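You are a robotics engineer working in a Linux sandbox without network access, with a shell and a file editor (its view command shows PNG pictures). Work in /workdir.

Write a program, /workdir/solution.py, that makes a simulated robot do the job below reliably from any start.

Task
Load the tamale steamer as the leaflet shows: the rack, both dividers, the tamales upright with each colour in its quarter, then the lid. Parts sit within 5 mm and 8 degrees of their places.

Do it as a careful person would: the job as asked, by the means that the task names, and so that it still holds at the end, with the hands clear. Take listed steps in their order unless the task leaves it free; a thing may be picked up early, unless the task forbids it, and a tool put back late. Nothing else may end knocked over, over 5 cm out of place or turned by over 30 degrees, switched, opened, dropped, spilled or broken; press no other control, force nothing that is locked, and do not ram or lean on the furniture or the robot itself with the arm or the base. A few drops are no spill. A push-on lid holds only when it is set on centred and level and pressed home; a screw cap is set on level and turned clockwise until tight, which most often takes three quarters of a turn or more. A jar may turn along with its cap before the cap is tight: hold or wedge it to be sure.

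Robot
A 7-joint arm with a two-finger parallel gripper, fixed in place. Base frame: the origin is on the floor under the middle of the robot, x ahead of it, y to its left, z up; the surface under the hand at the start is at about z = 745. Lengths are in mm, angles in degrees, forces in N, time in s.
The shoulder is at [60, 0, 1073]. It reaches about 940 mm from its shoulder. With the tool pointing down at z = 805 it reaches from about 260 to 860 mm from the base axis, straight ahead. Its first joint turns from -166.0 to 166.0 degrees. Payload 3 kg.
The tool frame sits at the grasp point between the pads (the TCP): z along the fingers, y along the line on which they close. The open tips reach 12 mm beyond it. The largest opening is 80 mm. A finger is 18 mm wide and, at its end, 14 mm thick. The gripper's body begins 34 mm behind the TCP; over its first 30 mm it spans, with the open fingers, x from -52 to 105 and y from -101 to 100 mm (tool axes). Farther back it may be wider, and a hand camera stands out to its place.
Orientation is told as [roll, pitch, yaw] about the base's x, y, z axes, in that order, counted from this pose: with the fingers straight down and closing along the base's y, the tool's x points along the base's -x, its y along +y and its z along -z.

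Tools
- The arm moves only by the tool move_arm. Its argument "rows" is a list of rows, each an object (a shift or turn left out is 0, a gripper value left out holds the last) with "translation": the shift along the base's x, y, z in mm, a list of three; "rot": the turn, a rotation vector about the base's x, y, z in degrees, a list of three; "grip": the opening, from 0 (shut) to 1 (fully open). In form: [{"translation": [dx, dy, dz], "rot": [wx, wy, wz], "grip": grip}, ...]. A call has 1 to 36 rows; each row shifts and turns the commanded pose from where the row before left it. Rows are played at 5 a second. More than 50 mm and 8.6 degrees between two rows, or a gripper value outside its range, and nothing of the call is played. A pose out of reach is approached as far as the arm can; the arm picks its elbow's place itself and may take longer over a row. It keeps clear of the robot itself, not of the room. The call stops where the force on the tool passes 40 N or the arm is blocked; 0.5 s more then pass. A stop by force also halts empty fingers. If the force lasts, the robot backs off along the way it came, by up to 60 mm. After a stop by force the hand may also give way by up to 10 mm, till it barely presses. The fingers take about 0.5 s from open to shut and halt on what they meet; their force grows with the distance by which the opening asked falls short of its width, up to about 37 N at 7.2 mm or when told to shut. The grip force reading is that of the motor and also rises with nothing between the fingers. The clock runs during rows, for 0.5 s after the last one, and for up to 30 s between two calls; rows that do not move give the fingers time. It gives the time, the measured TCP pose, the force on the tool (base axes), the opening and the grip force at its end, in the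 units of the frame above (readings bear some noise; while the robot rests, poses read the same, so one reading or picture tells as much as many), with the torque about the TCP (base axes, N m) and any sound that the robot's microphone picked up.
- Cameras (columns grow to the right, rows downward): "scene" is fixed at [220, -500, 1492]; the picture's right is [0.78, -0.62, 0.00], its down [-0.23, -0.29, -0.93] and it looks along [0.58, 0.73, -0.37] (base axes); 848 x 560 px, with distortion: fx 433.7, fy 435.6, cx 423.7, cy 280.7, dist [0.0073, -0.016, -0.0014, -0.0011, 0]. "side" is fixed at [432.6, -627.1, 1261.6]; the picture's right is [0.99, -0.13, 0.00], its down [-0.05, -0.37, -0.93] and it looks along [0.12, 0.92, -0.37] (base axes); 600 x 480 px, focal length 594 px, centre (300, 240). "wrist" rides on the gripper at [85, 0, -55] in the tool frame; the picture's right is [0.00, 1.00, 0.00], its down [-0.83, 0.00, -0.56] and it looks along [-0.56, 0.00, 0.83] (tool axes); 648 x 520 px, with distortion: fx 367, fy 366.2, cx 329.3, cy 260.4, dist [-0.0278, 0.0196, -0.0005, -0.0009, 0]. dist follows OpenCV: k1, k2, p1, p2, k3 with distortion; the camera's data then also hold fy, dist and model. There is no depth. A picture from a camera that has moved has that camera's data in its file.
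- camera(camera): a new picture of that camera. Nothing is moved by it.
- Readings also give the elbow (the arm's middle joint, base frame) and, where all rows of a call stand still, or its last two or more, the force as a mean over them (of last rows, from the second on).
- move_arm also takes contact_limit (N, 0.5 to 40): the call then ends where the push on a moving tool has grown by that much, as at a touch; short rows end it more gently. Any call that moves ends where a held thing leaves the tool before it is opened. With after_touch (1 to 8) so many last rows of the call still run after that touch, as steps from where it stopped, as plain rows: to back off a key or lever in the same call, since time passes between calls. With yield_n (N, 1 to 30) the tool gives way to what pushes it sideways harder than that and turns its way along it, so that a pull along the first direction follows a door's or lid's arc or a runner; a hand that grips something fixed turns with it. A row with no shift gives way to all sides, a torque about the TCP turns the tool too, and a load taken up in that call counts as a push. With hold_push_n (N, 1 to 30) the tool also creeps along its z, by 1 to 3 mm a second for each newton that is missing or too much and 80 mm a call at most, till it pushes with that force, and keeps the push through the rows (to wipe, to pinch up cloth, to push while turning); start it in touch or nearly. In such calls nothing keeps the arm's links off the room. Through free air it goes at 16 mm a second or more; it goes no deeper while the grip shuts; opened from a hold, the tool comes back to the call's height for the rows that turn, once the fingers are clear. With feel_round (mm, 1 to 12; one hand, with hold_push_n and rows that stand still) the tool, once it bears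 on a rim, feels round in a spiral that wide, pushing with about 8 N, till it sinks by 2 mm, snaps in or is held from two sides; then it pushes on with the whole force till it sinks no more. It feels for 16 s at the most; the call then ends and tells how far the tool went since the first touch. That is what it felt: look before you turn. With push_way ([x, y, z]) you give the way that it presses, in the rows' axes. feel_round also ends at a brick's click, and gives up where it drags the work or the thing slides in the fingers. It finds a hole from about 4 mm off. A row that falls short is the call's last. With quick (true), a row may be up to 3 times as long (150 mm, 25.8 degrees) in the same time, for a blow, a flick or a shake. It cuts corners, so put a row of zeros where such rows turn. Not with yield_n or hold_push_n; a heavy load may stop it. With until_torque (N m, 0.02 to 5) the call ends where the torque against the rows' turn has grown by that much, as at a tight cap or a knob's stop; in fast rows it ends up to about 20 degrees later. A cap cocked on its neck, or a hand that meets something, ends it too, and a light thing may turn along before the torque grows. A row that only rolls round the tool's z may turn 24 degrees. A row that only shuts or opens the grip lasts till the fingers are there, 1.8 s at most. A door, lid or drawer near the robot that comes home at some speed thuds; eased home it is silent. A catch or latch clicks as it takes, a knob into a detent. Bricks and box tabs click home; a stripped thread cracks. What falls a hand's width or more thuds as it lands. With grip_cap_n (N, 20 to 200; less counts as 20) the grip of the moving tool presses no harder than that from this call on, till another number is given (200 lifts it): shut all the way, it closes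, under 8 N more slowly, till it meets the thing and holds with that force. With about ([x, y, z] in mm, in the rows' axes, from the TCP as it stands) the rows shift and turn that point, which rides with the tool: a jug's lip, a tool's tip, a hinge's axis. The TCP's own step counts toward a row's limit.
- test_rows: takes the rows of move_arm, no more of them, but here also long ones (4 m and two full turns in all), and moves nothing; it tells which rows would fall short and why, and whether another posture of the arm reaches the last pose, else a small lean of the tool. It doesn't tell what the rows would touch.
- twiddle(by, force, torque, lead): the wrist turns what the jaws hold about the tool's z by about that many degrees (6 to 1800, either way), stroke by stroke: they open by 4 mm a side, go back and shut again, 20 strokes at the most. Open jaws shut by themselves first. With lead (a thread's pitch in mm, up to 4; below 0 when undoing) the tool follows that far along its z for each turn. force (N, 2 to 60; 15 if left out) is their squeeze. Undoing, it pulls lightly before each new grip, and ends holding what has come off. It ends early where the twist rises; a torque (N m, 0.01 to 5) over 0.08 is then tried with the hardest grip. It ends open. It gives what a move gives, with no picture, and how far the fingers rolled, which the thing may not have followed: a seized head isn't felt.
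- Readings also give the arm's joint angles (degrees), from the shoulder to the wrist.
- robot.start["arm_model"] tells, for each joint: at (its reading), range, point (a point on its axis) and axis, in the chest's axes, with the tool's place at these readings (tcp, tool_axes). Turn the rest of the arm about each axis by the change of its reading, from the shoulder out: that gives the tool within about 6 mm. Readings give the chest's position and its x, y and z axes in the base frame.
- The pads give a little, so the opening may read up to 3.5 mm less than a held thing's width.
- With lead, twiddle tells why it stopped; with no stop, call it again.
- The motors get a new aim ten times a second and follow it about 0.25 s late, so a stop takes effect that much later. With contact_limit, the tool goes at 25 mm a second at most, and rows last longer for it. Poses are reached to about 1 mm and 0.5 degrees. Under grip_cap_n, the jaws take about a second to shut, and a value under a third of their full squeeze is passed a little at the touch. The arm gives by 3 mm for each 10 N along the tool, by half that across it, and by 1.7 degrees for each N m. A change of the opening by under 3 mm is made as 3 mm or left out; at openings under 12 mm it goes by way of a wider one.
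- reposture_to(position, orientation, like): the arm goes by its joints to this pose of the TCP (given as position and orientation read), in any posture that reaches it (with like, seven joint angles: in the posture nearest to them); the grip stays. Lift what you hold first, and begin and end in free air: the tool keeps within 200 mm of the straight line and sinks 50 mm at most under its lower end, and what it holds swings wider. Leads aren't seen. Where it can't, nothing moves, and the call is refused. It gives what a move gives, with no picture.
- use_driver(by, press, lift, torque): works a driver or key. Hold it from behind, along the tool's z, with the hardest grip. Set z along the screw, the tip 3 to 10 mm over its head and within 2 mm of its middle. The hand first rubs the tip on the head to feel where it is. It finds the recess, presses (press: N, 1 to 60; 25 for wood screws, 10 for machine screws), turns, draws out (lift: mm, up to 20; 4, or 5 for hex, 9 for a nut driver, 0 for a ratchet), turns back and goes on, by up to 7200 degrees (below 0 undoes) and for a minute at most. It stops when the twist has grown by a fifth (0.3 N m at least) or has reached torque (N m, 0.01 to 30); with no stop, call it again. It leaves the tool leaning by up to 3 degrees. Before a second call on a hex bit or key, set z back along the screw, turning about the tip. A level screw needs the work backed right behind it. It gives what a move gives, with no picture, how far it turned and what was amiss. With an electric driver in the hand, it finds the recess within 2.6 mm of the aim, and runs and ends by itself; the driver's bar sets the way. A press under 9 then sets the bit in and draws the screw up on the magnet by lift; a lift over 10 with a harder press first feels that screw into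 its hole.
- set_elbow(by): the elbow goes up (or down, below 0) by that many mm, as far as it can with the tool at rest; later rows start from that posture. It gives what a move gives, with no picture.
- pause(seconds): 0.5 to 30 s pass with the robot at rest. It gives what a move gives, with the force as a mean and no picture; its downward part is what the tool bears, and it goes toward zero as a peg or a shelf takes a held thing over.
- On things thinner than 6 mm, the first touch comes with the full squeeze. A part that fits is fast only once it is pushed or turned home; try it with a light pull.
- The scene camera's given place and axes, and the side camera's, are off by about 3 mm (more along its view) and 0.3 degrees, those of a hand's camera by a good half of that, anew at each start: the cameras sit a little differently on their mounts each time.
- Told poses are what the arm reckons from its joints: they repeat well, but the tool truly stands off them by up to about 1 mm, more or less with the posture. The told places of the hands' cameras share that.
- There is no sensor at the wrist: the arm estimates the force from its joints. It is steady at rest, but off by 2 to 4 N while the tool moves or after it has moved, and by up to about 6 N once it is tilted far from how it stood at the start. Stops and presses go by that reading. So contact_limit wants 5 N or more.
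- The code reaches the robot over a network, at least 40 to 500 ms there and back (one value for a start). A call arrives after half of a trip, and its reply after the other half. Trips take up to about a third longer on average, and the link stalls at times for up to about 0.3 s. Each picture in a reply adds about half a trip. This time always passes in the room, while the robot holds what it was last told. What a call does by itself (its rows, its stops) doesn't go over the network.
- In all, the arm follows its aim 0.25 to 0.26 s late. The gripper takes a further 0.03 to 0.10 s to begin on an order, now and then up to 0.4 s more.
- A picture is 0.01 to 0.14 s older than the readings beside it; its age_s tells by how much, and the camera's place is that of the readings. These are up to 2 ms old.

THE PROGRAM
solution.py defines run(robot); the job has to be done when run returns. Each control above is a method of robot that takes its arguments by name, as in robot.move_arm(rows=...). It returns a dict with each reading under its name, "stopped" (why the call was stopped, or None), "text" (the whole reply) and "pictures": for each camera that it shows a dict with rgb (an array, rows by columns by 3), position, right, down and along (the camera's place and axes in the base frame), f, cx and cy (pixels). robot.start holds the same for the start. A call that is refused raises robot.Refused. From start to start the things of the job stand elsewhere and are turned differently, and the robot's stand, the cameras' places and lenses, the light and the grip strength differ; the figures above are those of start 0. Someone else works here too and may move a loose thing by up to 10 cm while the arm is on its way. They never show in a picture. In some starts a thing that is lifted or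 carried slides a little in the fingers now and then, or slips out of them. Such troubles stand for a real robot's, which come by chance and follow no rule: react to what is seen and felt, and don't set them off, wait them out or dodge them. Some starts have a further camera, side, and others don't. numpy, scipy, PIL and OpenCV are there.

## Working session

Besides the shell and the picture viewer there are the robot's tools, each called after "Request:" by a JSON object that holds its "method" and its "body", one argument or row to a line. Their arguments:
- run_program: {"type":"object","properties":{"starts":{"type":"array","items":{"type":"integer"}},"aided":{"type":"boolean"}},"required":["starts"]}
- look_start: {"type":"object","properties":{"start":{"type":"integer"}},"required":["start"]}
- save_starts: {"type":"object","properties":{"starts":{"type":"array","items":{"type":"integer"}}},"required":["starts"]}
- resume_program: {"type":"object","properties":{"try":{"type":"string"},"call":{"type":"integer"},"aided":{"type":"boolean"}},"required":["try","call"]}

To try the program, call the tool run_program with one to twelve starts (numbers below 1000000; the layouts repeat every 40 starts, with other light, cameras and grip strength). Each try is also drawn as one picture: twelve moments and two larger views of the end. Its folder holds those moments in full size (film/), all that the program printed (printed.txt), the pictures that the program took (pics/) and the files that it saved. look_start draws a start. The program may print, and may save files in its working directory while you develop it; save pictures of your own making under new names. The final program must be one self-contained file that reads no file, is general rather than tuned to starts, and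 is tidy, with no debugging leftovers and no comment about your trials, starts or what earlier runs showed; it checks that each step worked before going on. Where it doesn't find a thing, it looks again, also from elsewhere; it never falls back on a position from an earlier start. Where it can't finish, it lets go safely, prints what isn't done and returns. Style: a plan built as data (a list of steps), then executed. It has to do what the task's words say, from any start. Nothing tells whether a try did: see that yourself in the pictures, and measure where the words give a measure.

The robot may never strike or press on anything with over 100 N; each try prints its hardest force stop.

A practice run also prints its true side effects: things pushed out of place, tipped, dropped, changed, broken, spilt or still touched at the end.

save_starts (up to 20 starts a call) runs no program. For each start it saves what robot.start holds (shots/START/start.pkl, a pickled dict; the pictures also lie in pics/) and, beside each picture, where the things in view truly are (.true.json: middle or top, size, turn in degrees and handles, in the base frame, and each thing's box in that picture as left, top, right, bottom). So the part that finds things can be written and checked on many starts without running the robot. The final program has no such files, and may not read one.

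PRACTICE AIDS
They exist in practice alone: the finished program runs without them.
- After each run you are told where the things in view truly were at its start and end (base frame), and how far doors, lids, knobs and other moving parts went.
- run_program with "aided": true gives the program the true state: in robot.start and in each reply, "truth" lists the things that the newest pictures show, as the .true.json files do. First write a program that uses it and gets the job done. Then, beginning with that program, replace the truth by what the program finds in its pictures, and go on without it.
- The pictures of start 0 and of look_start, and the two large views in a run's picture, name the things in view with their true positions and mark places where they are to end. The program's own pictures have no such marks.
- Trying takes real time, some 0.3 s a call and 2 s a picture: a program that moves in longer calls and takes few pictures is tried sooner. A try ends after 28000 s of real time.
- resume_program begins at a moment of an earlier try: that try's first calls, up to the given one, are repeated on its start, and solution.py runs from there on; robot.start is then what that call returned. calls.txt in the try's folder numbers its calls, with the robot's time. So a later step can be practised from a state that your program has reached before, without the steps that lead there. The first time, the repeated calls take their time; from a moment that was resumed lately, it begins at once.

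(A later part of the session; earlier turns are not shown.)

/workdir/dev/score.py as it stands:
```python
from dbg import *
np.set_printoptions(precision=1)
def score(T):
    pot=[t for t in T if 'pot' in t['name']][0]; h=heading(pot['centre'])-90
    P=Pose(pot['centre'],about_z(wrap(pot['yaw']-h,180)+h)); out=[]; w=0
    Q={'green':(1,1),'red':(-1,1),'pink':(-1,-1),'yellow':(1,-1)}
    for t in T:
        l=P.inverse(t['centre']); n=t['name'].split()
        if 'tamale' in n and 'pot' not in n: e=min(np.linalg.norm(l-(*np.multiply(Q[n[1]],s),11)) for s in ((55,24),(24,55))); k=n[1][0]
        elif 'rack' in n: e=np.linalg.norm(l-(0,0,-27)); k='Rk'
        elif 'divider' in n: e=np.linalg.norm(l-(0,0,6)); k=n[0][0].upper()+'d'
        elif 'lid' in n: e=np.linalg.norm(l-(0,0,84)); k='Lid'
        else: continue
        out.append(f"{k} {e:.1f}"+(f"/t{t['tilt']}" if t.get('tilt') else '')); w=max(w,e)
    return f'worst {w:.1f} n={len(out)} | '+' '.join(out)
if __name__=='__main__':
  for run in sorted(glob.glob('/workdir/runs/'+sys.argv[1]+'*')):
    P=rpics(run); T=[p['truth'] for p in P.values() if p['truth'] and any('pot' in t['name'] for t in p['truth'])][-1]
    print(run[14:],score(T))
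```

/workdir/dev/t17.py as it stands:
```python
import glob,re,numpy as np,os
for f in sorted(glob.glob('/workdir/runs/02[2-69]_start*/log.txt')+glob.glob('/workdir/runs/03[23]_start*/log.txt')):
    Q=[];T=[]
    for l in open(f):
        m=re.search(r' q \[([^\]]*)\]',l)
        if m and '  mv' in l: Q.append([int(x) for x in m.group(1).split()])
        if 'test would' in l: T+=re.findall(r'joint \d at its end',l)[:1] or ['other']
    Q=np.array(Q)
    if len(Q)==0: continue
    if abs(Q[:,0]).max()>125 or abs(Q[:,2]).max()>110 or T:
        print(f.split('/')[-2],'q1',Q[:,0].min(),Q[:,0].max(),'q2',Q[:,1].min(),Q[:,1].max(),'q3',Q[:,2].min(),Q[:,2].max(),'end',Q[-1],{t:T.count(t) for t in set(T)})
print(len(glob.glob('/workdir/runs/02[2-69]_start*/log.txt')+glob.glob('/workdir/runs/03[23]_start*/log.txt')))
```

Request:
{"method": "run_program", "body": {
  "starts": [17,71,49,25,70,79,9,10,2,11,27,3],
  "aided": true
}}

```text
start 17: the program ran to its end; ended at 607 s after 315 calls; force stops 0; side effects: none; picture: runs/034_start17/film.png
truly, at the start (base frame, mm): small tamale pot middle [499.0, 230.0, 821.0], turned -45.0 degrees; steamer rack middle [131.0, 390.0, 786.0], turned -62.0 degrees; lower divider middle [315.0, 520.0, 799.0], turned -45.0 degrees; upper divider middle [350.0, 555.0, 799.0], turned -45.0 degrees; frozen green tamale middle [299.0, 433.0, 804.0], turned -94.0 degrees; frozen green tamale middle [634.0, 166.0, 804.0], turned 140.0 degrees; frozen red tamale middle [208.0, 262.0, 795.0], turned 55.0 degrees; frozen red tamale middle [479.0, 591.0, 795.0], turned -35.0 degrees; frozen pink tamale middle [648.0, 35.0, 804.0], turned 167.0 degrees; frozen pink tamale middle [356.0, 321.0, 804.0], turned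 -45.0 degrees; frozen yellow tamale middle [520.0, 25.0, 804.0], turned -149.0 degrees; frozen yellow tamale middle [564.0, 112.0, 804.0], turned 131.0 degrees; glass steamer lid middle [804.0, 73.0, 777.0], turned -135.0 degrees
truly, at the end (base frame, mm): small tamale pot middle [499.0, 230.0, 821.0], turned -45.0 degrees; steamer rack middle [498.0, 230.0, 794.0], turned -45.0 degrees; lower divider middle [498.0, 230.0, 827.0], turned -45.0 degrees; upper divider middle [498.0, 231.0, 827.0], turned -135.0 degrees; frozen green tamale middle [554.0, 207.0, 832.0], turned -128.0 degrees; frozen green tamale middle [555.0, 251.0, 832.0], turned -179.0 degrees; frozen red tamale middle [520.0, 286.0, 832.0], turned 106.0 degrees; frozen red tamale middle [475.0, 286.0, 832.0], turned 73.0 degrees; frozen pink tamale middle [443.0, 209.0, 832.0], turned -178.0 degrees; frozen pink tamale middle [443.0, 251.0, 832.0], turned -48.0 degrees; frozen yellow tamale middle [477.0, 174.0, 832.0], turned -98.0 degrees; frozen yellow tamale middle [520.0, 174.0, 832.0], turned 158.0 degrees; glass steamer lid middle [498.0, 229.0, 905.0], turned -150.0 degrees; blue board middle [499.0, 230.0, 760.0], turned -45.0 degrees; steamer leaflet middle [724.0, 469.0, 878.0], turned -38.0 degrees
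The steamer is loaded.

start 71: the program ran to its end; ended at 597 s after 349 calls; force stops 0; side effects: none; picture: runs/034_start71/film.png
truly, at the start (base frame, mm): small tamale pot middle [463.0, 336.0, 821.0], turned -45.0 degrees; steamer rack middle [116.0, 496.0, 786.0], turned 147.0 degrees; lower divider middle [279.0, 626.0, 799.0], turned -45.0 degrees; upper divider middle [315.0, 661.0, 799.0], turned -45.0 degrees; frozen green tamale middle [414.0, 482.0, 804.0], turned -10.0 degrees; frozen green tamale middle [509.0, 195.0, 804.0], turned 40.0 degrees; frozen red tamale middle [183.0, 357.0, 795.0], turned -172.0 degrees; frozen red tamale middle [397.0, 554.0, 804.0], turned 126.0 degrees; frozen pink tamale middle [605.0, 245.0, 804.0], turned -45.0 degrees; frozen pink tamale middle [321.0, 427.0, 804.0], turned -45.0 degrees; frozen yellow tamale middle [644.0, 302.0, 804.0], turned 81.0 degrees; frozen yellow tamale middle [486.0, 15.0, 763.0], turned 136.0 degrees; glass steamer lid middle [704.0, 153.0, 777.0], turned 39.0 degrees; blue board middle [463.0, 336.0, 760.0], turned -45.0 degrees
truly, at the end (base frame, mm): small tamale pot middle [463.0, 336.0, 821.0], turned -45.0 degrees; steamer rack middle [464.0, 338.0, 794.0], turned 135.0 degrees; lower divider middle [463.0, 338.0, 827.0], turned -45.0 degrees; upper divider middle [464.0, 338.0, 827.0], turned -134.0 degrees; frozen green tamale middle [518.0, 359.0, 832.0], turned -43.0 degrees; frozen green tamale middle [518.0, 314.0, 832.0], turned 50.0 degrees; frozen red tamale middle [485.0, 392.0, 832.0], turned -133.0 degrees; frozen red tamale middle [441.0, 392.0, 832.0], turned -149.0 degrees; frozen pink tamale middle [406.0, 316.0, 832.0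], turned -129.0 degrees; frozen pink tamale middle [407.0, 359.0, 832.0], turned -47.0 degrees; frozen yellow tamale middle [441.0, 279.0, 832.0], turned 133.0 degrees; frozen yellow tamale middle [485.0, 281.0, 832.0], turned 88.0 degrees; glass steamer lid middle [462.0, 336.0, 905.0], turned 24.0 degrees; blue board middle [463.0, 336.0, 760.0], turned -45.0 degrees; steamer leaflet middle [723.0, 570.0, 878.0], turned -29.0 degrees
The steamer is loaded.

start 49: the program ran to its end; ended at 596 s after 336 calls; force stops 0; side effects: none; picture: runs/034_start49/film.png
truly, at the start (base frame, mm): small tamale pot middle [342.0, -569.0, 821.0], turned 47.0 degrees; steamer rack middle [513.0, -226.0, 790.0], turned 82.0 degrees; lower divider middle [626.0, -350.0, 799.0], turned -135.0 degrees; upper divider middle [661.0, -385.0, 799.0], turned -135.0 degrees; frozen green tamale middle [478.0, -443.0, 804.0], turned -135.0 degrees; frozen green tamale middle [77.0, -610.0, 804.0], turned -140.0 degrees; frozen red tamale middle [221.0, -368.0, 795.0], turned 87.0 degrees; frozen red tamale middle [663.0, -534.0, 795.0], turned -95.0 degrees; frozen pink tamale middle [215.0, -658.0, 804.0], turned 75.0 degrees; frozen pink tamale middle [407.0, -415.0, 804.0], turned -172.0 degrees; frozen yellow tamale middle [180.0, -486.0, 804.0], turned -155.0 degrees; frozen yellow tamale middle [296.0, -727.0, 804.0], turned -135.0 degrees; glass steamer lid middle [106.0, -764.0, 777.0], turned -135.0 degrees; blue board middle [336.0, -534.0, 760.0], turned -135.0 degrees
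truly, at the end (base frame, mm): small tamale pot middle [342.0, -569.0, 821.0], turned 47.0 degrees; steamer rack middle [342.0, -569.0, 794.0], turned 47.0 degrees; lower divider middle [341.0, -569.0, 827.0], turned -133.0 degrees; upper divider middle [341.0, -568.0, 827.0], turned 137.0 degrees; frozen green tamale middle [322.0, -626.0, 832.0], turned -82.0 degrees; frozen green tamale middle [366.0, -624.0, 832.0], turned -169.0 degrees; frozen red tamale middle [399.0, -589.0, 832.0], turned 99.0 degrees; frozen red tamale middle [397.0, -546.0, 832.0], turned -31.0 degrees; frozen pink tamale middle [318.0, -514.0, 832.0], turned 29.0 degrees; frozen pink tamale middle [363.0, -511.0, 832.0], turned 169.0 degrees; frozen yellow tamale middle [287.0, -549.0, 832.0], turned -142.0 degrees; frozen yellow tamale middle [286.0, -593.0, 832.0], turned -139.0 degrees; glass steamer lid middle [341.0, -568.0, 905.0], turned -148.0 degrees; blue board middle [336.0, -534.0, 760.0], turned -135.0 degrees; steamer leaflet middle [539.0, -844.0, 878.0], turned -127.0 degrees
The steamer is loaded.

start 25: the program ran to its end; ended at 619 s after 328 calls; force stops 0; side effects: none; picture: runs/034_start25/film.png
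truly, at the start (base frame, mm): small tamale pot middle [565.0, -90.0, 821.0], turned -90.0 degrees; steamer rack middle [413.0, 247.0, 786.0], turned -120.0 degrees; lower divider middle [640.0, 245.0, 799.0], turned -90.0 degrees; upper divider middle [690.0, 245.0, 799.0], turned -90.0 degrees; frozen green tamale middle [681.0, 46.0, 804.0], turned -94.0 degrees; frozen green tamale middle [424.0, -346.0, 804.0], turned 50.0 degrees; frozen red tamale middle [417.0, 87.0, 804.0], turned 179.0 degrees; frozen red tamale middle [690.0, 110.0, 804.0], turned -142.0 degrees; frozen pink tamale middle [601.0, -255.0, 804.0], turned -90.0 degrees; frozen pink tamale middle [528.0, 91.0, 804.0], turned 163.0 degrees; frozen yellow tamale middle [427.0, -254.0, 804.0], turned -145.0 degrees; frozen yellow tamale middle [532.0, -250.0, 804.0], turned -147.0 degrees; glass steamer lid middle [586.0, -436.0, 777.0], turned -175.0 degrees
truly, at the end (base frame, mm): small tamale pot middle [565.0, -90.0, 821.0], turned -90.0 degrees; steamer rack middle [565.0, -89.0, 794.0], turned -90.0 degrees; lower divider middle [565.0, -89.0, 827.0], turned -90.0 degrees; upper divider middle [565.0, -90.0, 827.0], turned 180.0 degrees; frozen green tamale middle [620.0, -114.0, 832.0], turned -127.0 degrees; frozen green tamale middle [590.0, -146.0, 832.0], turned 11.0 degrees; frozen red tamale middle [620.0, -67.0, 832.0], turned -127.0 degrees; frozen red tamale middle [589.0, -35.0, 832.0], turned -36.0 degrees; frozen pink tamale middle [511.0, -65.0, 832.0], turned 150.0 degrees; frozen pink tamale middle [541.0, -35.0, 832.0], turned 139.0 degrees; frozen yellow tamale middle [511.0, -115.0, 832.0], turned -96.0 degrees; frozen yellow tamale middle [542.0, -144.0, 832.0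], turned -99.0 degrees; glass steamer lid middle [565.0, -92.0, 905.0], turned -175.0 degrees; blue board middle [565.0, -90.0, 760.0], turned -90.0 degrees; steamer leaflet middle [867.0, -125.0, 878.0], turned -84.0 degrees
The steamer is loaded.

start 70: the program ran to its end; ended at 605 s after 314 calls; force stops 0; side effects: none; picture: runs/034_start70/film.png
truly, at the start (base frame, mm): small tamale pot middle [569.0, -108.0, 821.0], turned 90.0 degrees; steamer rack middle [485.0, 225.0, 790.0], turned 146.0 degrees; lower divider middle [640.0, 195.0, 799.0], turned -90.0 degrees; upper divider middle [690.0, 195.0, 799.0], turned -90.0 degrees; frozen green tamale middle [616.0, 63.0, 804.0], turned 91.0 degrees; frozen green tamale middle [537.0, -323.0, 804.0], turned 44.0 degrees; frozen red tamale middle [418.0, 54.0, 804.0], turned 47.0 degrees; frozen red tamale middle [711.0, 76.0, 804.0], turned -95.0 degrees; frozen pink tamale middle [615.0, -291.0, 804.0], turned -65.0 degrees; frozen pink tamale middle [530.0, 55.0, 804.0], turned -107.0 degrees; frozen yellow tamale middle [422.0, -240.0, 804.0], turned -136.0 degrees; frozen yellow tamale middle [684.0, -336.0, 804.0], turned 3.0 degrees; glass steamer lid middle [565.0, -465.0, 777.0], turned -90.0 degrees
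truly, at the end (base frame, mm): small tamale pot middle [569.0, -108.0, 821.0], turned 90.0 degrees; steamer rack middle [571.0, -108.0, 794.0], turned 179.0 degrees; lower divider middle [571.0, -109.0, 827.0], turned -91.0 degrees; upper divider middle [570.0, -108.0, 827.0], turned 179.0 degrees; frozen green tamale middle [592.0, -164.0, 832.0], turned -179.0 degrees; frozen green tamale middle [624.0, -133.0, 832.0], turned 56.0 degrees; frozen red tamale middle [625.0, -85.0, 832.0], turned 100.0 degrees; frozen red tamale middle [594.0, -53.0, 832.0], turned 4.0 degrees; frozen pink tamale middle [515.0, -83.0, 832.0], turned -42.0 degrees; frozen pink tamale middle [547.0, -51.0, 832.0], turned -114.0 degrees; frozen yellow tamale middle [513.0, -132.0, 832.0], turned -86.0 degrees; frozen yellow tamale middle [544.0, -162.0, 832.0], turned 103.0 degrees; glass steamer lid middle [570.0, -109.0, 905.0], turned -90.0 degrees; blue board middle [565.0, -140.0, 760.0], turned -90.0 degrees; steamer leaflet middle [843.0, -194.0, 878.0], turned -86.0 degrees
The steamer is loaded.

start 79: the program ran to its end; ended at 580 s after 313 calls; force stops 0; side effects: none; picture: runs/034_start79/film.png
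truly, at the start (base frame, mm): small tamale pot middle [557.0, -193.0, 821.0], turned 108.0 degrees; steamer rack middle [547.0, 153.0, 790.0], turned 168.0 degrees; lower divider middle [692.0, 136.0, 799.0], turned -89.0 degrees; upper divider middle [742.0, 136.0, 799.0], turned -89.0 degrees; frozen green tamale middle [682.0, -6.0, 804.0], turned 17.0 degrees; frozen green tamale middle [492.0, -462.0, 804.0], turned -73.0 degrees; frozen red tamale middle [446.0, 6.0, 795.0], turned 76.0 degrees; frozen red tamale middle [744.0, 10.0, 804.0], turned -86.0 degrees; frozen pink tamale middle [658.0, -365.0, 804.0], turned -89.0 degrees; frozen pink tamale middle [583.0, -36.0, 804.0], turned -89.0 degrees; frozen yellow tamale middle [478.0, -387.0, 804.0], turned 90.0 degrees; frozen yellow tamale middle [730.0, -364.0, 804.0], turned -89.0 degrees; glass steamer lid middle [663.0, -522.0, 777.0], turned 82.0 degrees
truly, at the end (base frame, mm): small tamale pot middle [557.0, -193.0, 821.0], turned 108.0 degrees; steamer rack middle [558.0, -194.0, 794.0], turned -162.0 degrees; lower divider middle [557.0, -193.0, 827.0], turned -72.0 degrees; upper divider middle [557.0, -193.0, 827.0], turned -162.0 degrees; frozen green tamale middle [598.0, -239.0, 832.0], turned 1.0 degrees; frozen green tamale middle [617.0, -198.0, 832.0], turned -46.0 degrees; frozen red tamale middle [602.0, -155.0, 832.0], turned 150.0 degrees; frozen red tamale middle [564.0, -133.0, 832.0], turned -153.0 degrees; frozen pink tamale middle [498.0, -187.0, 832.0], turned -59.0 degrees; frozen pink tamale middle [518.0, -148.0, 832.0], turned -50.0 degrees; frozen yellow tamale middle [512.0, -234.0, 832.0], turned 144.0 degrees; frozen yellow tamale middle [551.0, -252.0, 832.0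], turned -143.0 degrees; glass steamer lid middle [557.0, -193.0, 905.0], turned 68.0 degrees; blue board middle [620.0, -200.0, 760.0], turned -89.0 degrees; steamer leaflet middle [941.0, -96.0, 878.0], turned -76.0 degrees
The steamer is loaded.

start 9: the program ran to its end; ended at 647 s after 331 calls; force stops 0; side effects: none; picture: runs/034_start9/film.png
truly, at the start (base frame, mm): small tamale pot middle [342.0, -568.0, 821.0], turned 47.0 degrees; steamer rack middle [513.0, -225.0, 790.0], turned 82.0 degrees; lower divider middle [626.0, -350.0, 799.0], turned -135.0 degrees; upper divider middle [661.0, -385.0, 799.0], turned -135.0 degrees; frozen green tamale middle [478.0, -442.0, 804.0], turned -135.0 degrees; frozen green tamale middle [77.0, -610.0, 804.0], turned -140.0 degrees; frozen red tamale middle [221.0, -368.0, 795.0], turned 87.0 degrees; frozen red tamale middle [663.0, -534.0, 795.0], turned -95.0 degrees; frozen pink tamale middle [215.0, -658.0, 804.0], turned 75.0 degrees; frozen pink tamale middle [407.0, -415.0, 804.0], turned -172.0 degrees; frozen yellow tamale middle [180.0, -486.0, 804.0], turned -155.0 degrees; frozen yellow tamale middle [296.0, -727.0, 804.0], turned -135.0 degrees; glass steamer lid middle [106.0, -764.0, 777.0], turned -135.0 degrees
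truly, at the end (base frame, mm): small tamale pot middle [342.0, -568.0, 821.0], turned 47.0 degrees; steamer rack middle [341.0, -569.0, 794.0], turned 47.0 degrees; lower divider middle [342.0, -569.0, 827.0], turned -133.0 degrees; upper divider middle [342.0, -568.0, 827.0], turned 137.0 degrees; frozen green tamale middle [323.0, -624.0, 832.0], turned -67.0 degrees; frozen green tamale middle [366.0, -625.0, 832.0], turned -175.0 degrees; frozen red tamale middle [399.0, -588.0, 832.0], turned 95.0 degrees; frozen red tamale middle [399.0, -545.0, 832.0], turned -31.0 degrees; frozen pink tamale middle [318.0, -514.0, 832.0], turned 25.0 degrees; frozen pink tamale middle [363.0, -513.0, 832.0], turned 168.0 degrees; frozen yellow tamale middle [287.0, -548.0, 832.0], turned -144.0 degrees; frozen yellow tamale middle [288.0, -591.0, 832.0], turned -139.0 degrees; glass steamer lid middle [342.0, -568.0, 905.0], turned -149.0 degrees; blue board middle [336.0, -534.0, 760.0], turned -135.0 degrees; steamer leaflet middle [539.0, -844.0, 878.0], turned -127.0 degrees
The steamer is loaded.

start 10: the program ran to its end; ended at 733 s after 392 calls; force stops 0; side effects: none; picture: runs/034_start10/film.png
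truly, at the start (base frame, mm): small tamale pot middle [605.0, 406.0, 821.0], turned -45.0 degrees; steamer rack middle [281.0, 545.0, 786.0], turned -118.0 degrees; lower divider middle [421.0, 696.0, 799.0], turned -45.0 degrees; upper divider middle [456.0, 732.0, 799.0], turned -45.0 degrees; frozen green tamale middle [504.0, 574.0, 804.0], turned -3.0 degrees; frozen green tamale middle [624.0, 241.0, 804.0], turned 41.0 degrees; frozen red tamale middle [398.0, 346.0, 795.0], turned 129.0 degrees; frozen red tamale middle [439.0, 606.0, 804.0], turned -13.0 degrees; frozen pink tamale middle [747.0, 315.0, 804.0], turned -45.0 degrees; frozen pink tamale middle [449.0, 507.0, 804.0], turned 55.0 degrees; frozen yellow tamale middle [660.0, 191.0, 804.0], turned -65.0 degrees; frozen yellow tamale middle [910.0, 305.0, 804.0], turned 173.0 degrees; glass steamer lid middle [817.0, 137.0, 777.0], turned -129.0 degrees
truly, at the end (base frame, mm): small tamale pot middle [605.0, 406.0, 821.0], turned -45.0 degrees; steamer rack middle [603.0, 406.0, 794.0], turned -135.0 degrees; lower divider middle [603.0, 407.0, 827.0], turned -45.0 degrees; upper divider middle [604.0, 407.0, 827.0], turned -135.0 degrees; frozen green tamale middle [662.0, 428.0, 832.0], turned -121.0 degrees; frozen green tamale middle [660.0, 385.0, 832.0], turned 42.0 degrees; frozen red tamale middle [626.0, 462.0, 832.0], turned 18.0 degrees; frozen red tamale middle [582.0, 462.0, 832.0], turned -91.0 degrees; frozen pink tamale middle [549.0, 385.0, 832.0], turned 180.0 degrees; frozen pink tamale middle [548.0, 428.0, 832.0], turned 39.0 degrees; frozen yellow tamale middle [582.0, 351.0, 832.0], turned -158.0 degrees; frozen yellow tamale middle [626.0, 351.0, 832.0], turned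 -91.0 degrees; glass steamer lid middle [606.0, 407.0, 905.0], turned -114.0 degrees; blue board middle [605.0, 406.0, 760.0], turned -45.0 degrees; steamer leaflet middle [797.0, 645.0, 878.0], turned -37.0 degrees
stand the first green tamale in: the green tamale slipped out of the fingers
stand the second green tamale in: the green tamale slipped out of the fingers
The steamer is loaded.

start 2: the program ran to its end; ended at 263 s after 106 calls; force stops 0; side effects: none; picture: runs/034_start2/film.png
truly, at the start (base frame, mm): small tamale pot middle [499.0, 442.0, 821.0], turned -45.0 degrees; steamer rack middle [188.0, 592.0, 790.0], turned 66.0 degrees; lower divider middle [315.0, 732.0, 799.0], turned -45.0 degrees; upper divider middle [350.0, 767.0, 799.0], turned -45.0 degrees; frozen green tamale middle [407.0, 584.0, 804.0], turned -45.0 degrees; frozen green tamale middle [682.0, 418.0, 804.0], turned -167.0 degrees; frozen red tamale middle [249.0, 438.0, 795.0], turned 30.0 degrees; frozen red tamale middle [453.0, 796.0, 795.0], turned 106.0 degrees; frozen pink tamale middle [641.0, 351.0, 804.0], turned -45.0 degrees; frozen pink tamale middle [356.0, 533.0, 804.0], turned -45.0 degrees; frozen yellow tamale middle [539.0, 249.0, 804.0], turned -45.0 degrees; frozen yellow tamale middle [728.0, 372.0, 804.0], turned -138.0 degrees; glass steamer lid middle [663.0, 168.0, 777.0], turned -147.0 degrees
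truly, at the end (base frame, mm): small tamale pot middle [499.0, 442.0, 821.0], turned -45.0 degrees; steamer rack middle [499.0, 441.0, 794.0], turned 45.0 degrees; lower divider middle [282.0, 694.0, 767.0], turned -45.0 degrees; upper divider middle [350.0, 767.0, 799.0], turned -45.0 degrees; frozen green tamale middle [407.0, 584.0, 804.0], turned -45.0 degrees; frozen green tamale middle [682.0, 418.0, 804.0], turned -167.0 degrees; frozen red tamale middle [249.0, 438.0, 795.0], turned 30.0 degrees; frozen red tamale middle [453.0, 796.0, 795.0], turned 106.0 degrees; frozen pink tamale middle [641.0, 351.0, 804.0], turned -45.0 degrees; frozen pink tamale middle [356.0, 533.0, 804.0], turned -45.0 degrees; frozen yellow tamale middle [539.0, 249.0, 804.0], turned -45.0 degrees; frozen yellow tamale middle [728.0, 372.0, 804.0], turned -138.0 degrees; glass steamer lid middle [663.0, 168.0, 777.0], turned -147.0 degrees; blue board middle [499.0, 442.0, 760.0], turned -45.0 degrees; steamer leaflet middle [771.0, 653.0, 878.0], turned -28.0 degrees
put the lower divider in: the lower divider slipped out of the fingers
put the lower divider in: the lower divider cannot be reached
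put the lower divider in: the lower divider cannot be reached
put the lower divider in: the lower divider cannot be reached
put the lower divider in: the lower divider cannot be reached
put the lower divider in: the lower divider cannot be reached
Not done: put the lower divider in; put the upper divider in; centre the rack and the dividers; stand the first green tamale in; stand the second green tamale in; stand the first red tamale in; stand the second red tamale in; stand the first pink tamale in; stand the second pink tamale in; stand the first yellow tamale in; stand the second yellow tamale in; check all the tamales; put the lid on

start 11: the program ran to its end; ended at 622 s after 328 calls; force stops 0; side effects: none; picture: runs/034_start11/film.png
truly, at the start (base frame, mm): small tamale pot middle [453.0, 377.0, 821.0], turned 132.0 degrees; steamer rack middle [197.0, 638.0, 790.0], turned -85.0 degrees; lower divider middle [350.0, 696.0, 799.0], turned -45.0 degrees; upper divider middle [386.0, 732.0, 799.0], turned -45.0 degrees; frozen green tamale middle [424.0, 556.0, 804.0], turned -100.0 degrees; frozen green tamale middle [813.0, 328.0, 804.0], turned -159.0 degrees; frozen red tamale middle [246.0, 450.0, 795.0], turned 83.0 degrees; frozen red tamale middle [473.0, 636.0, 804.0], turned 69.0 degrees; frozen pink tamale middle [688.0, 322.0, 804.0], turned 58.0 degrees; frozen pink tamale middle [392.0, 498.0, 804.0], turned -45.0 degrees; frozen yellow tamale middle [534.0, 241.0, 804.0], turned -143.0 degrees; frozen yellow tamale middle [608.0, 263.0, 804.0], turned -14.0 degrees; glass steamer lid middle [754.0, 161.0, 777.0], turned -24.0 degrees; blue board middle [534.0, 406.0, 760.0], turned -45.0 degrees
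truly, at the end (base frame, mm): small tamale pot middle [453.0, 377.0, 821.0], turned 132.0 degrees; steamer rack middle [452.0, 377.0, 794.0], turned -48.0 degrees; lower divider middle [452.0, 377.0, 827.0], turned -48.0 degrees; upper divider middle [452.0, 377.0, 827.0], turned -138.0 degrees; frozen green tamale middle [508.0, 352.0, 832.0], turned -173.0 degrees; frozen green tamale middle [510.0, 396.0, 832.0], turned -169.0 degrees; frozen red tamale middle [478.0, 431.0, 832.0], turned 119.0 degrees; frozen red tamale middle [434.0, 434.0, 832.0], turned 154.0 degrees; frozen pink tamale middle [397.0, 357.0, 832.0], turned 52.0 degrees; frozen pink tamale middle [399.0, 401.0, 832.0], turned 21.0 degrees; frozen yellow tamale middle [428.0, 322.0, 832.0], turned -148.0 degrees; frozen yellow tamale middle [474.0, 320.0, 832.0], turned 95.0 degrees; glass steamer lid middle [453.0, 376.0, 905.0], turned -11.0 degrees; blue board middle [534.0, 406.0, 760.0], turned -45.0 degrees
The steamer is loaded.

start 27: the program ran to its end; ended at 695 s after 360 calls; force stops 0; side effects: none; picture: runs/034_start27/film.png
truly, at the start (base frame, mm): small tamale pot middle [534.0, 406.0, 821.0], turned -45.0 degrees; steamer rack middle [231.0, 580.0, 790.0], turned 86.0 degrees; lower divider middle [350.0, 696.0, 799.0], turned -45.0 degrees; upper divider middle [386.0, 732.0, 799.0], turned -45.0 degrees; frozen green tamale middle [493.0, 583.0, 804.0], turned 69.0 degrees; frozen green tamale middle [596.0, 238.0, 804.0], turned -132.0 degrees; frozen red tamale middle [320.0, 356.0, 795.0], turned 120.0 degrees; frozen red tamale middle [531.0, 759.0, 795.0], turned 126.0 degrees; frozen pink tamale middle [670.0, 324.0, 804.0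], turned -8.0 degrees; frozen pink tamale middle [392.0, 498.0, 804.0], turned -45.0 degrees; frozen yellow tamale middle [821.0, 320.0, 804.0], turned 167.0 degrees; frozen yellow tamale middle [713.0, 390.0, 804.0], turned 167.0 degrees; glass steamer lid middle [704.0, 121.0, 777.0], turned -21.0 degrees
truly, at the end (base frame, mm): small tamale pot middle [534.0, 406.0, 821.0], turned -45.0 degrees; steamer rack middle [534.0, 406.0, 794.0], turned 45.0 degrees; lower divider middle [534.0, 406.0, 827.0], turned -45.0 degrees; upper divider middle [534.0, 405.0, 827.0], turned -135.0 degrees; frozen green tamale middle [589.0, 429.0, 832.0], turned 51.0 degrees; frozen green tamale middle [589.0, 385.0, 832.0], turned -78.0 degrees; frozen red tamale middle [556.0, 464.0, 832.0], turned 99.0 degrees; frozen red tamale middle [512.0, 462.0, 832.0], turned -139.0 degrees; frozen pink tamale middle [480.0, 385.0, 832.0], turned -113.0 degrees; frozen pink tamale middle [479.0, 428.0, 832.0], turned -51.0 degrees; frozen yellow tamale middle [557.0, 351.0, 832.0], turned -111.0 degrees; frozen yellow tamale middle [512.0, 351.0, 832.0], turned 116.0 degrees; glass steamer lid middle [536.0, 407.0, 905.0], turned -6.0 degrees; blue board middle [534.0, 406.0, 760.0], turned -45.0 degrees; steamer leaflet middle [799.0, 599.0, 878.0], turned -39.0 degrees
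The steamer is loaded.

start 3: the program ran to its end; ended at 788 s after 372 calls; force stops 0; side effects: none; picture: runs/034_start3/film.png
truly, at the start (base frame, mm): small tamale pot middle [499.0, 300.0, 821.0], turned -45.0 degrees; steamer rack middle [158.0, 490.0, 786.0], turned 175.0 degrees; lower divider middle [315.0, 590.0, 799.0], turned -45.0 degrees; upper divider middle [350.0, 626.0, 799.0], turned -45.0 degrees; frozen green tamale middle [431.0, 463.0, 804.0], turned 67.0 degrees; frozen green tamale middle [839.0, 279.0, 764.0], turned 134.0 degrees; frozen red tamale middle [260.0, 295.0, 795.0], turned 159.0 degrees; frozen red tamale middle [461.0, 532.0, 804.0], turned 50.0 degrees; frozen pink tamale middle [561.0, 181.0, 804.0], turned 18.0 degrees; frozen pink tamale middle [356.0, 392.0, 804.0], turned -45.0 degrees; frozen yellow tamale middle [506.0, 112.0, 804.0], turned -77.0 degrees; frozen yellow tamale middle [692.0, 260.0, 804.0], turned -45.0 degrees; glass steamer lid middle [748.0, 71.0, 777.0], turned -134.0 degrees
truly, at the end (base frame, mm): small tamale pot middle [499.0, 300.0, 821.0], turned -45.0 degrees; steamer rack middle [499.0, 301.0, 794.0], turned 135.0 degrees; lower divider middle [499.0, 300.0, 827.0], turned -45.0 degrees; upper divider middle [498.0, 300.0, 827.0], turned -135.0 degrees; frozen green tamale middle [555.0, 278.0, 832.0], turned 114.0 degrees; frozen green tamale middle [554.0, 323.0, 832.0], turned 86.0 degrees; frozen red tamale middle [521.0, 357.0, 832.0], turned -150.0 degrees; frozen red tamale middle [475.0, 356.0, 832.0], turned 147.0 degrees; frozen pink tamale middle [442.0, 279.0, 832.0], turned -33.0 degrees; frozen pink tamale middle [443.0, 323.0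, 832.0], turned -48.0 degrees; frozen yellow tamale middle [476.0, 246.0, 832.0], turned -44.0 degrees; frozen yellow tamale middle [520.0, 245.0, 832.0], turned 57.0 degrees; glass steamer lid middle [499.0, 300.0, 905.0], turned -119.0 degrees; blue board middle [499.0, 300.0, 760.0], turned -45.0 degrees; steamer leaflet middle [681.0, 603.0, 878.0], turned -30.0 degrees
stand the first green tamale in: the green tamale slipped out of the fingers
The steamer is loaded.
```

```bash
cd /workdir; grep -v 'world' runs/034_start2/log.txt | sed -n '/put the lower divider in/,$p' | cut -c1-200 | head -34; python3 dev/score.py 034 | tail -14; sed -i 's#02\[2-69\]_start\*/log.txt.)+glob.glob(./workdir/runs/03\[23\]#034_start*/log.txt'"'"')+glob.glob('"'"'/workdir/runs/039#; s/>125 or/>0 or/' dev/t17.py; python3 dev/t17.py; grep -h "elbow" runs/034_start17/log.txt | cut -c1-330 | head -5; ls runs/034_start2/pics | tail -8
```

```text
[48] == put the lower divider in
[49]   mv [ 498.2  471.8 1037.7] err [-0.1  0.2  0.1] 0.10 F [-1.2 -1.5 -1.4] gap 79.60 q [ 66  38 -20  70  -8  98 -41] D670 bend76 roll10 tw35 {'elbow': [186.8, 222.0, 1276.1], 't': 115.1, 'text': 't
[50] grip lower divider load [0. 0. 0.] 3.84 [ 0.  0. 81.] D681 bend55 roll3 tw70
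[51]   mv [311.  677.5 916.1] err [ 0.4 -0.4  0.1] 0.26 F [-0.3  0.4 -0.2] gap 79.60 q [ 68  39   0  86   8  53 -71] D627 bend53 roll4 tw71   
[52] hover lower divider [316.6 732.  799. ] yaw -45.0 tilt 0.0 | true [1.6 0.  0. ] dyaw 0.0 tilt 0 moved [-2.  -1.7  0. ]
[53]   mv [311.  677.5 916.3] err [0.  0.  0.2] 0.00 F [-0.3  0.4 -0.3] gap 22.00 q [ 68  39   0  86   8  53 -71] D627 bend53 roll4 tw71 {'grip': np.float64(22.0)}  
[54]   mv [316.2 732.3 915.5] err [-0.4  0.3 -0.8] 0.14 F [-0.7 -0.6 -0.6] gap 22.00 q [ 69  50   1  65   6  62 -68] D679 bend61 roll3 tw69   
[55]   mv [317.  732.  870.1] err [ 0.4 -0.   0.1] 0.14 F [ 0.2 -0.1  0.2] gap 22.00 q [ 68  54   2  66   6  57 -69] D678 bend57 roll3 tw69   
[56]   mv [317.2 732.1 835.5] err [0.6 0.1 0.5] 0.36 F [-0.3  0.6  0.8] gap 22.00 q [ 68  57   2  66   6  54 -69] D677 bend54 roll3 tw70 {'contact_limit': 7.0}  
[57]   mv [317.  732.1 835.2] err [-0.2  0.  -0.3] 0.10 F [-0.1  0.4  0.9] gap 1.80 q [ 68  57   2  66   6  54 -69] D678 bend54 roll3 tw70 {'grip': 0}  
[58]   mv [316.9 731.9 864.9] err [-0.1 -0.2 -0.3] 0.00 F [-0.4  0.2 -2.7] gap 1.80 q [ 68  54   2  67   6  56 -69] D676 bend56 roll3 tw70   
[60]   mv [316.4 731.7 929.4] err [-183.7  290.8  -62.6] 0.30 F [-1.5 -0.5 -0.3] gap 0.00 q [ 69  49   0  66   7  62 -69] D678 bend62 roll3 tw69  STOP stopped in row 5: the held thing left the tool; t
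[60] SETBACK the lower divider slipped out of the fingers
[61]   mv [316.4 731.8 969.1] err [ 0.   0.1 -0.3] 0.14 F [-0.7  0.5  0.3] gap 0.00 q [ 69  47   1  64   7  66 -68] D683 bend66 roll3 tw68   
[63]   mv [ 309.   708.8 1032.6] err [-0.  -0.4 -0.5] 0.33 F [-1.8  0.9  0.8] gap 0.00 q [  53   27   19  100  -17   24 -169] D577 bend23 roll0 tw181   
[64]   mv [ 308.9  709.3 1032.6] err [-0.1  0.5  0. ] 0.10 F [-1.8  1.2  0.5] gap 80.00 q [  53   27   19  100  -17   24 -169] D577 bend23 roll0 tw180 {'grip': 80.0}  
[65] relocated lower divider [334.5 744.7 789.9] yaw -44.9 tilt 40.6 | true [52.5 50.7 22.9] dyaw 0.1 tilt 105
[67]   mv [ 485.8  488.2 1038.5] err [-13.5  16.4   0.2] 12.01 F [-0.6  0.3  0.2] gap 80.00 q [ 62  35 -12  72 -10  94 -49] D664 bend80 roll9 tw46   
[68]   mv [ 499.9  471.4 1038.6] err [ 0.6 -0.4  0.3] 0.39 F [-1.4 -2.1 -0.1] gap 80.00 q [ 63  37 -14  69 -11  98 -40] D672 bend76 roll10 tw36   
[69] pot [500.2 440.8 821.5] yaw -44.9 tilt 0.0 | true [ 1.2 -1.2  0.5] dyaw 0.1 tilt 0 moved [ 0.2 -0.2  0. ] q 0.71
[69] SETBACK the lower divider cannot be reached
[70]   mv [ 499.7  471.  1079. ] err [-0.2 -0.4  0.4] 0.10 F [-1.1 -1.2 -0.8] gap 80.00 q [ 62  37 -14  64 -12 104 -41] D683 bend72 roll10 tw37   
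[72]   mv [ 320.   685.2 1037.1] err [ 13.5 -15.9   2.2] 12.00 F [-0.6 -0.6  0.1] gap 80.00 q [  55   23   15  102  -12   28 -163] D570 bend28 roll0 tw170   
[73]   mv [ 306.6  701.2 1034.5] err [ 0.1  0.1 -0.4] 0.41 F [-0.5  1.2  0.5] gap 80.00 q [  55   25   17  103  -15   23 -170] D568 bend22 roll0 tw180   
[74] relocated lower divider [334.3 746.  789.9] yaw -44.9 tilt 40.6 | true [52.3 52.  22.9] dyaw 0.1 tilt 105
[76]   mv [ 485.5  487.2 1037.4] err [-14.   15.6  -0.9] 11.83 F [-1.  -2.1 -1.3] gap 80.00 q [ 64  35 -14  73 -10  94 -49] D663 bend80 roll9 tw46   
[77]   mv [ 499.5  471.7 1037.9] err [ 0.   0.1 -0.4] 0.43 F [-0.6 -1.7 -0.8] gap 80.00 q [ 64  38 -16  69 -10  99 -41] D673 bend76 roll10 tw36   
[78] pot [500.3 440.8 821.5] yaw -45.0 tilt 0.0 | true [ 1.3 -1.2  0.5] dyaw 0.0 tilt 0 moved [0.1 0.1 0. ] q 0.74
[78] SETBACK the lower divider cannot be reached
[79]   mv [ 499.8  471.3 1076.7] err [ 0.3 -0.4 -1.2] 0.00 F [-1.4 -1.4 -1.5] gap 80.00 q [ 63  38 -16  64 -11 104 -42] D683 bend72 roll10 tw38   
[81]   mv [ 319.5  685.2 1037.6] err [ 13.3 -17.2   2.7] 11.67 F [1.  0.9 0.6] gap 80.00 q [  57   23   14  102  -10   28 -164] D570 bend28 roll0 tw170   
[82]   mv [ 305.7  701.6 1034.9] err [-0.5 -0.8 -0. ] 0.28 F [-0.1  0.4  1. ] gap 80.00 q [  56   25   15  102  -14   23 -171] D568 bend22 roll0 tw180   
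[83] relocated lower divider [334.2 746.1 789.9] yaw -44.9 tilt 40.7 | true [52.2 52.1 22.9] dyaw 0.1 tilt 105
[85]   mv [ 485.5  487.5 1038.5] err [-14.1  15.8   0.2] 12.02 F [-0.6 -2.  -0.1] gap 80.00 q [ 65  35 -15  73  -9  93 -50] D662 bend80 roll9 tw46   
034_start10 worst 2.2 n=12 | Rk 2.0 Ld 2.2 Ud 1.4 g 1.1 g 1.3 r 0.9 r 1.1 p 0.9 p 1.1 y 1.4 y 1.3 Lid 1.4
034_start11 worst 2.0 n=12 | Rk 1.0 Ld 1.0 Ud 1.0 g 0.4 g 0.1 r 0.7 r 0.1 p 1.4 p 1.0 y 0.4 y 2.0 Lid 1.0
034_start17 worst 2.1 n=12 | Rk 1.0 Ld 1.0 Ud 1.4 g 1.4 g 0.9 r 0.9 r 2.1 p 0.9 p 0.9 y 0.2 y 0.9 Lid 1.4
034_start2 worst 358.6 n=12 | Rk 1.0 Ld 337.9/t105 Ud 358.6 g 192.5 g 130.2 r 238.7 r 301.4 p 211.4 p 114.7 y 141.1 y 209.4 Lid 344.0
034_start25 worst 2.0 n=12 | Rk 1.0 Ld 1.0 Ud 0.0 g 0.0 g 1.4 r 1.0 r 0.0 p 1.4 p 0.0 y 1.4 y 1.4 Lid 2.0
034_start27 worst 2.2 n=12 | Rk 0.0 Ld 0.0 Ud 1.0 g 1.4 g 1.3 r 2.1 r 0.2 p 2.1 p 0.9 y 1.4 y 0.9 Lid 2.2
034_start3 worst 2.2 n=12 | Rk 1.0 Ld 0.0 Ud 1.0 g 0.2 g 1.4 r 1.1 r 2.1 p 1.5 p 1.1 y 2.2 y 1.3 Lid 0.0
034_start49 worst 1.8 n=12 | Rk 0.0 Ld 1.0 Ud 1.4 g 0.4 g 0.2 r 0.4 r 0.9 p 0.2 p 1.8 y 1.6 y 0.9 Lid 1.4
034_start70 worst 2.8 n=12 | Rk 2.0 Ld 2.2 Ud 1.0 g 1.4 g 1.0 r 1.4 r 1.0 p 1.4 p 2.8 y 1.0 y 1.4 Lid 1.4
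034_start71 worst 2.2 n=12 | Rk 2.2 Ld 2.0 Ud 2.2 g 1.4 g 0.9 r 0.2 r 0.2 p 2.2 p 1.1 y 1.1 y 0.9 Lid 1.0
034_start79 worst 1.8 n=12 | Rk 1.4 Ld 0.0 Ud 0.0 g 1.6 g 0.9 r 1.8 r 1.2 p 0.7 p 0.8 y 1.2 y 0.7 Lid 0.0
034_start9 worst 2.1 n=12 | Rk 1.4 Ld 1.0/t2 Ud 0.0 g 1.1 g 1.9 r 0.4 r 2.1 p 1.1 p 1.9 y 1.6 y 1.4 Lid 0.0
034_start10 q1 -24 82 q2 3 78 q3 -21 44 end [  -6   10   43  123  -17   20 -168] {}
034_start11 q1 15 74 q2 -6 67 q3 -13 40 end [ 41  27   4  81  -2 104   1] {}
034_start17 q1 10 93 q2 -30 56 q3 -43 24 end [28 17 -1 95  0 99  0] {}
034_start2 q1 53 115 q2 -12 57 q3 -41 19 end [ 66  38 -20  64  -9 103 -43] {}
034_start25 q1 -39 36 q2 -17 45 q3 -44 16 end [-14  20   4  90  -1 100   1] {}
034_start27 q1 -14 77 q2 -4 76 q3 -22 82 end [ 38  38  16  66 -26 104 -32] {}
034_start3 q1 7 78 q2 -17 74 q3 -31 28 end [ 36  24  -2  85   0 102  -1] {}
034_start49 q1 -82 -14 q2 -23 61 q3 -36 11 end [ -62    0   -2  132    1   16 -181] {}
034_start70 q1 -39 26 q2 -23 46 q3 -39 15 end [-10  22  -2  88   1 101   0] {}
034_start71 q1 16 156 q2 -74 44 q3 -129 15 end [ 153  -36 -108   98   -9   90   54] {'joint 1 at its end': 20}
034_start79 q1 -36 32 q2 -13 62 q3 -34 15 end [-11  25 -13  85   4 102  -3] {}
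034_start9 q1 -98 -35 q2 -12 60 q3 -19 36 end [ -71    0    7  133    0   16 -180] {}
12
[26]   mv [ 526.   245.2 1036.9] err [-0.3  0.5  0.1] 0.10 F [0.  1.2 1.6] gap 79.90 q [ 53  20 -29  97   7  97  -6] D589 bend84 roll0 tw0 {'elbow': [198.0, 117.3, 1345.0], 't': 60.0, 'text': 'time_s: 60.0\nposition: [526.0, 245.2, 1036.9]\norientation: [0.0, 31.2, 27.8]\nforce: [0.0, 1.2, 1.6]\n'}   out of reach, approached as 
[48]   mv [ 526.5  246.1 1037.1] err [ 0.1 -0.1  0.1] 0.10 F [ 1.  -1.4  0.5] gap 79.90 q [35 18 -8 97  2 96 -2] D590 bend84 roll0 tw0 {'elbow': [212.1, 90.9, 1347.2], 't': 104.7, 'text': 'time_s: 104.7\nposition: [526.5, 246.1, 1037.1]\norientation: [-0.1, 31.3, 27.9]\nforce: [1.0, -1.4, 0.'}   out of reach, approached as far a
116_wrist.json
116_wrist.png
121_wrist.json
121_wrist.png
127_wrist.json
127_wrist.png
131_wrist.json
131_wrist.png
```

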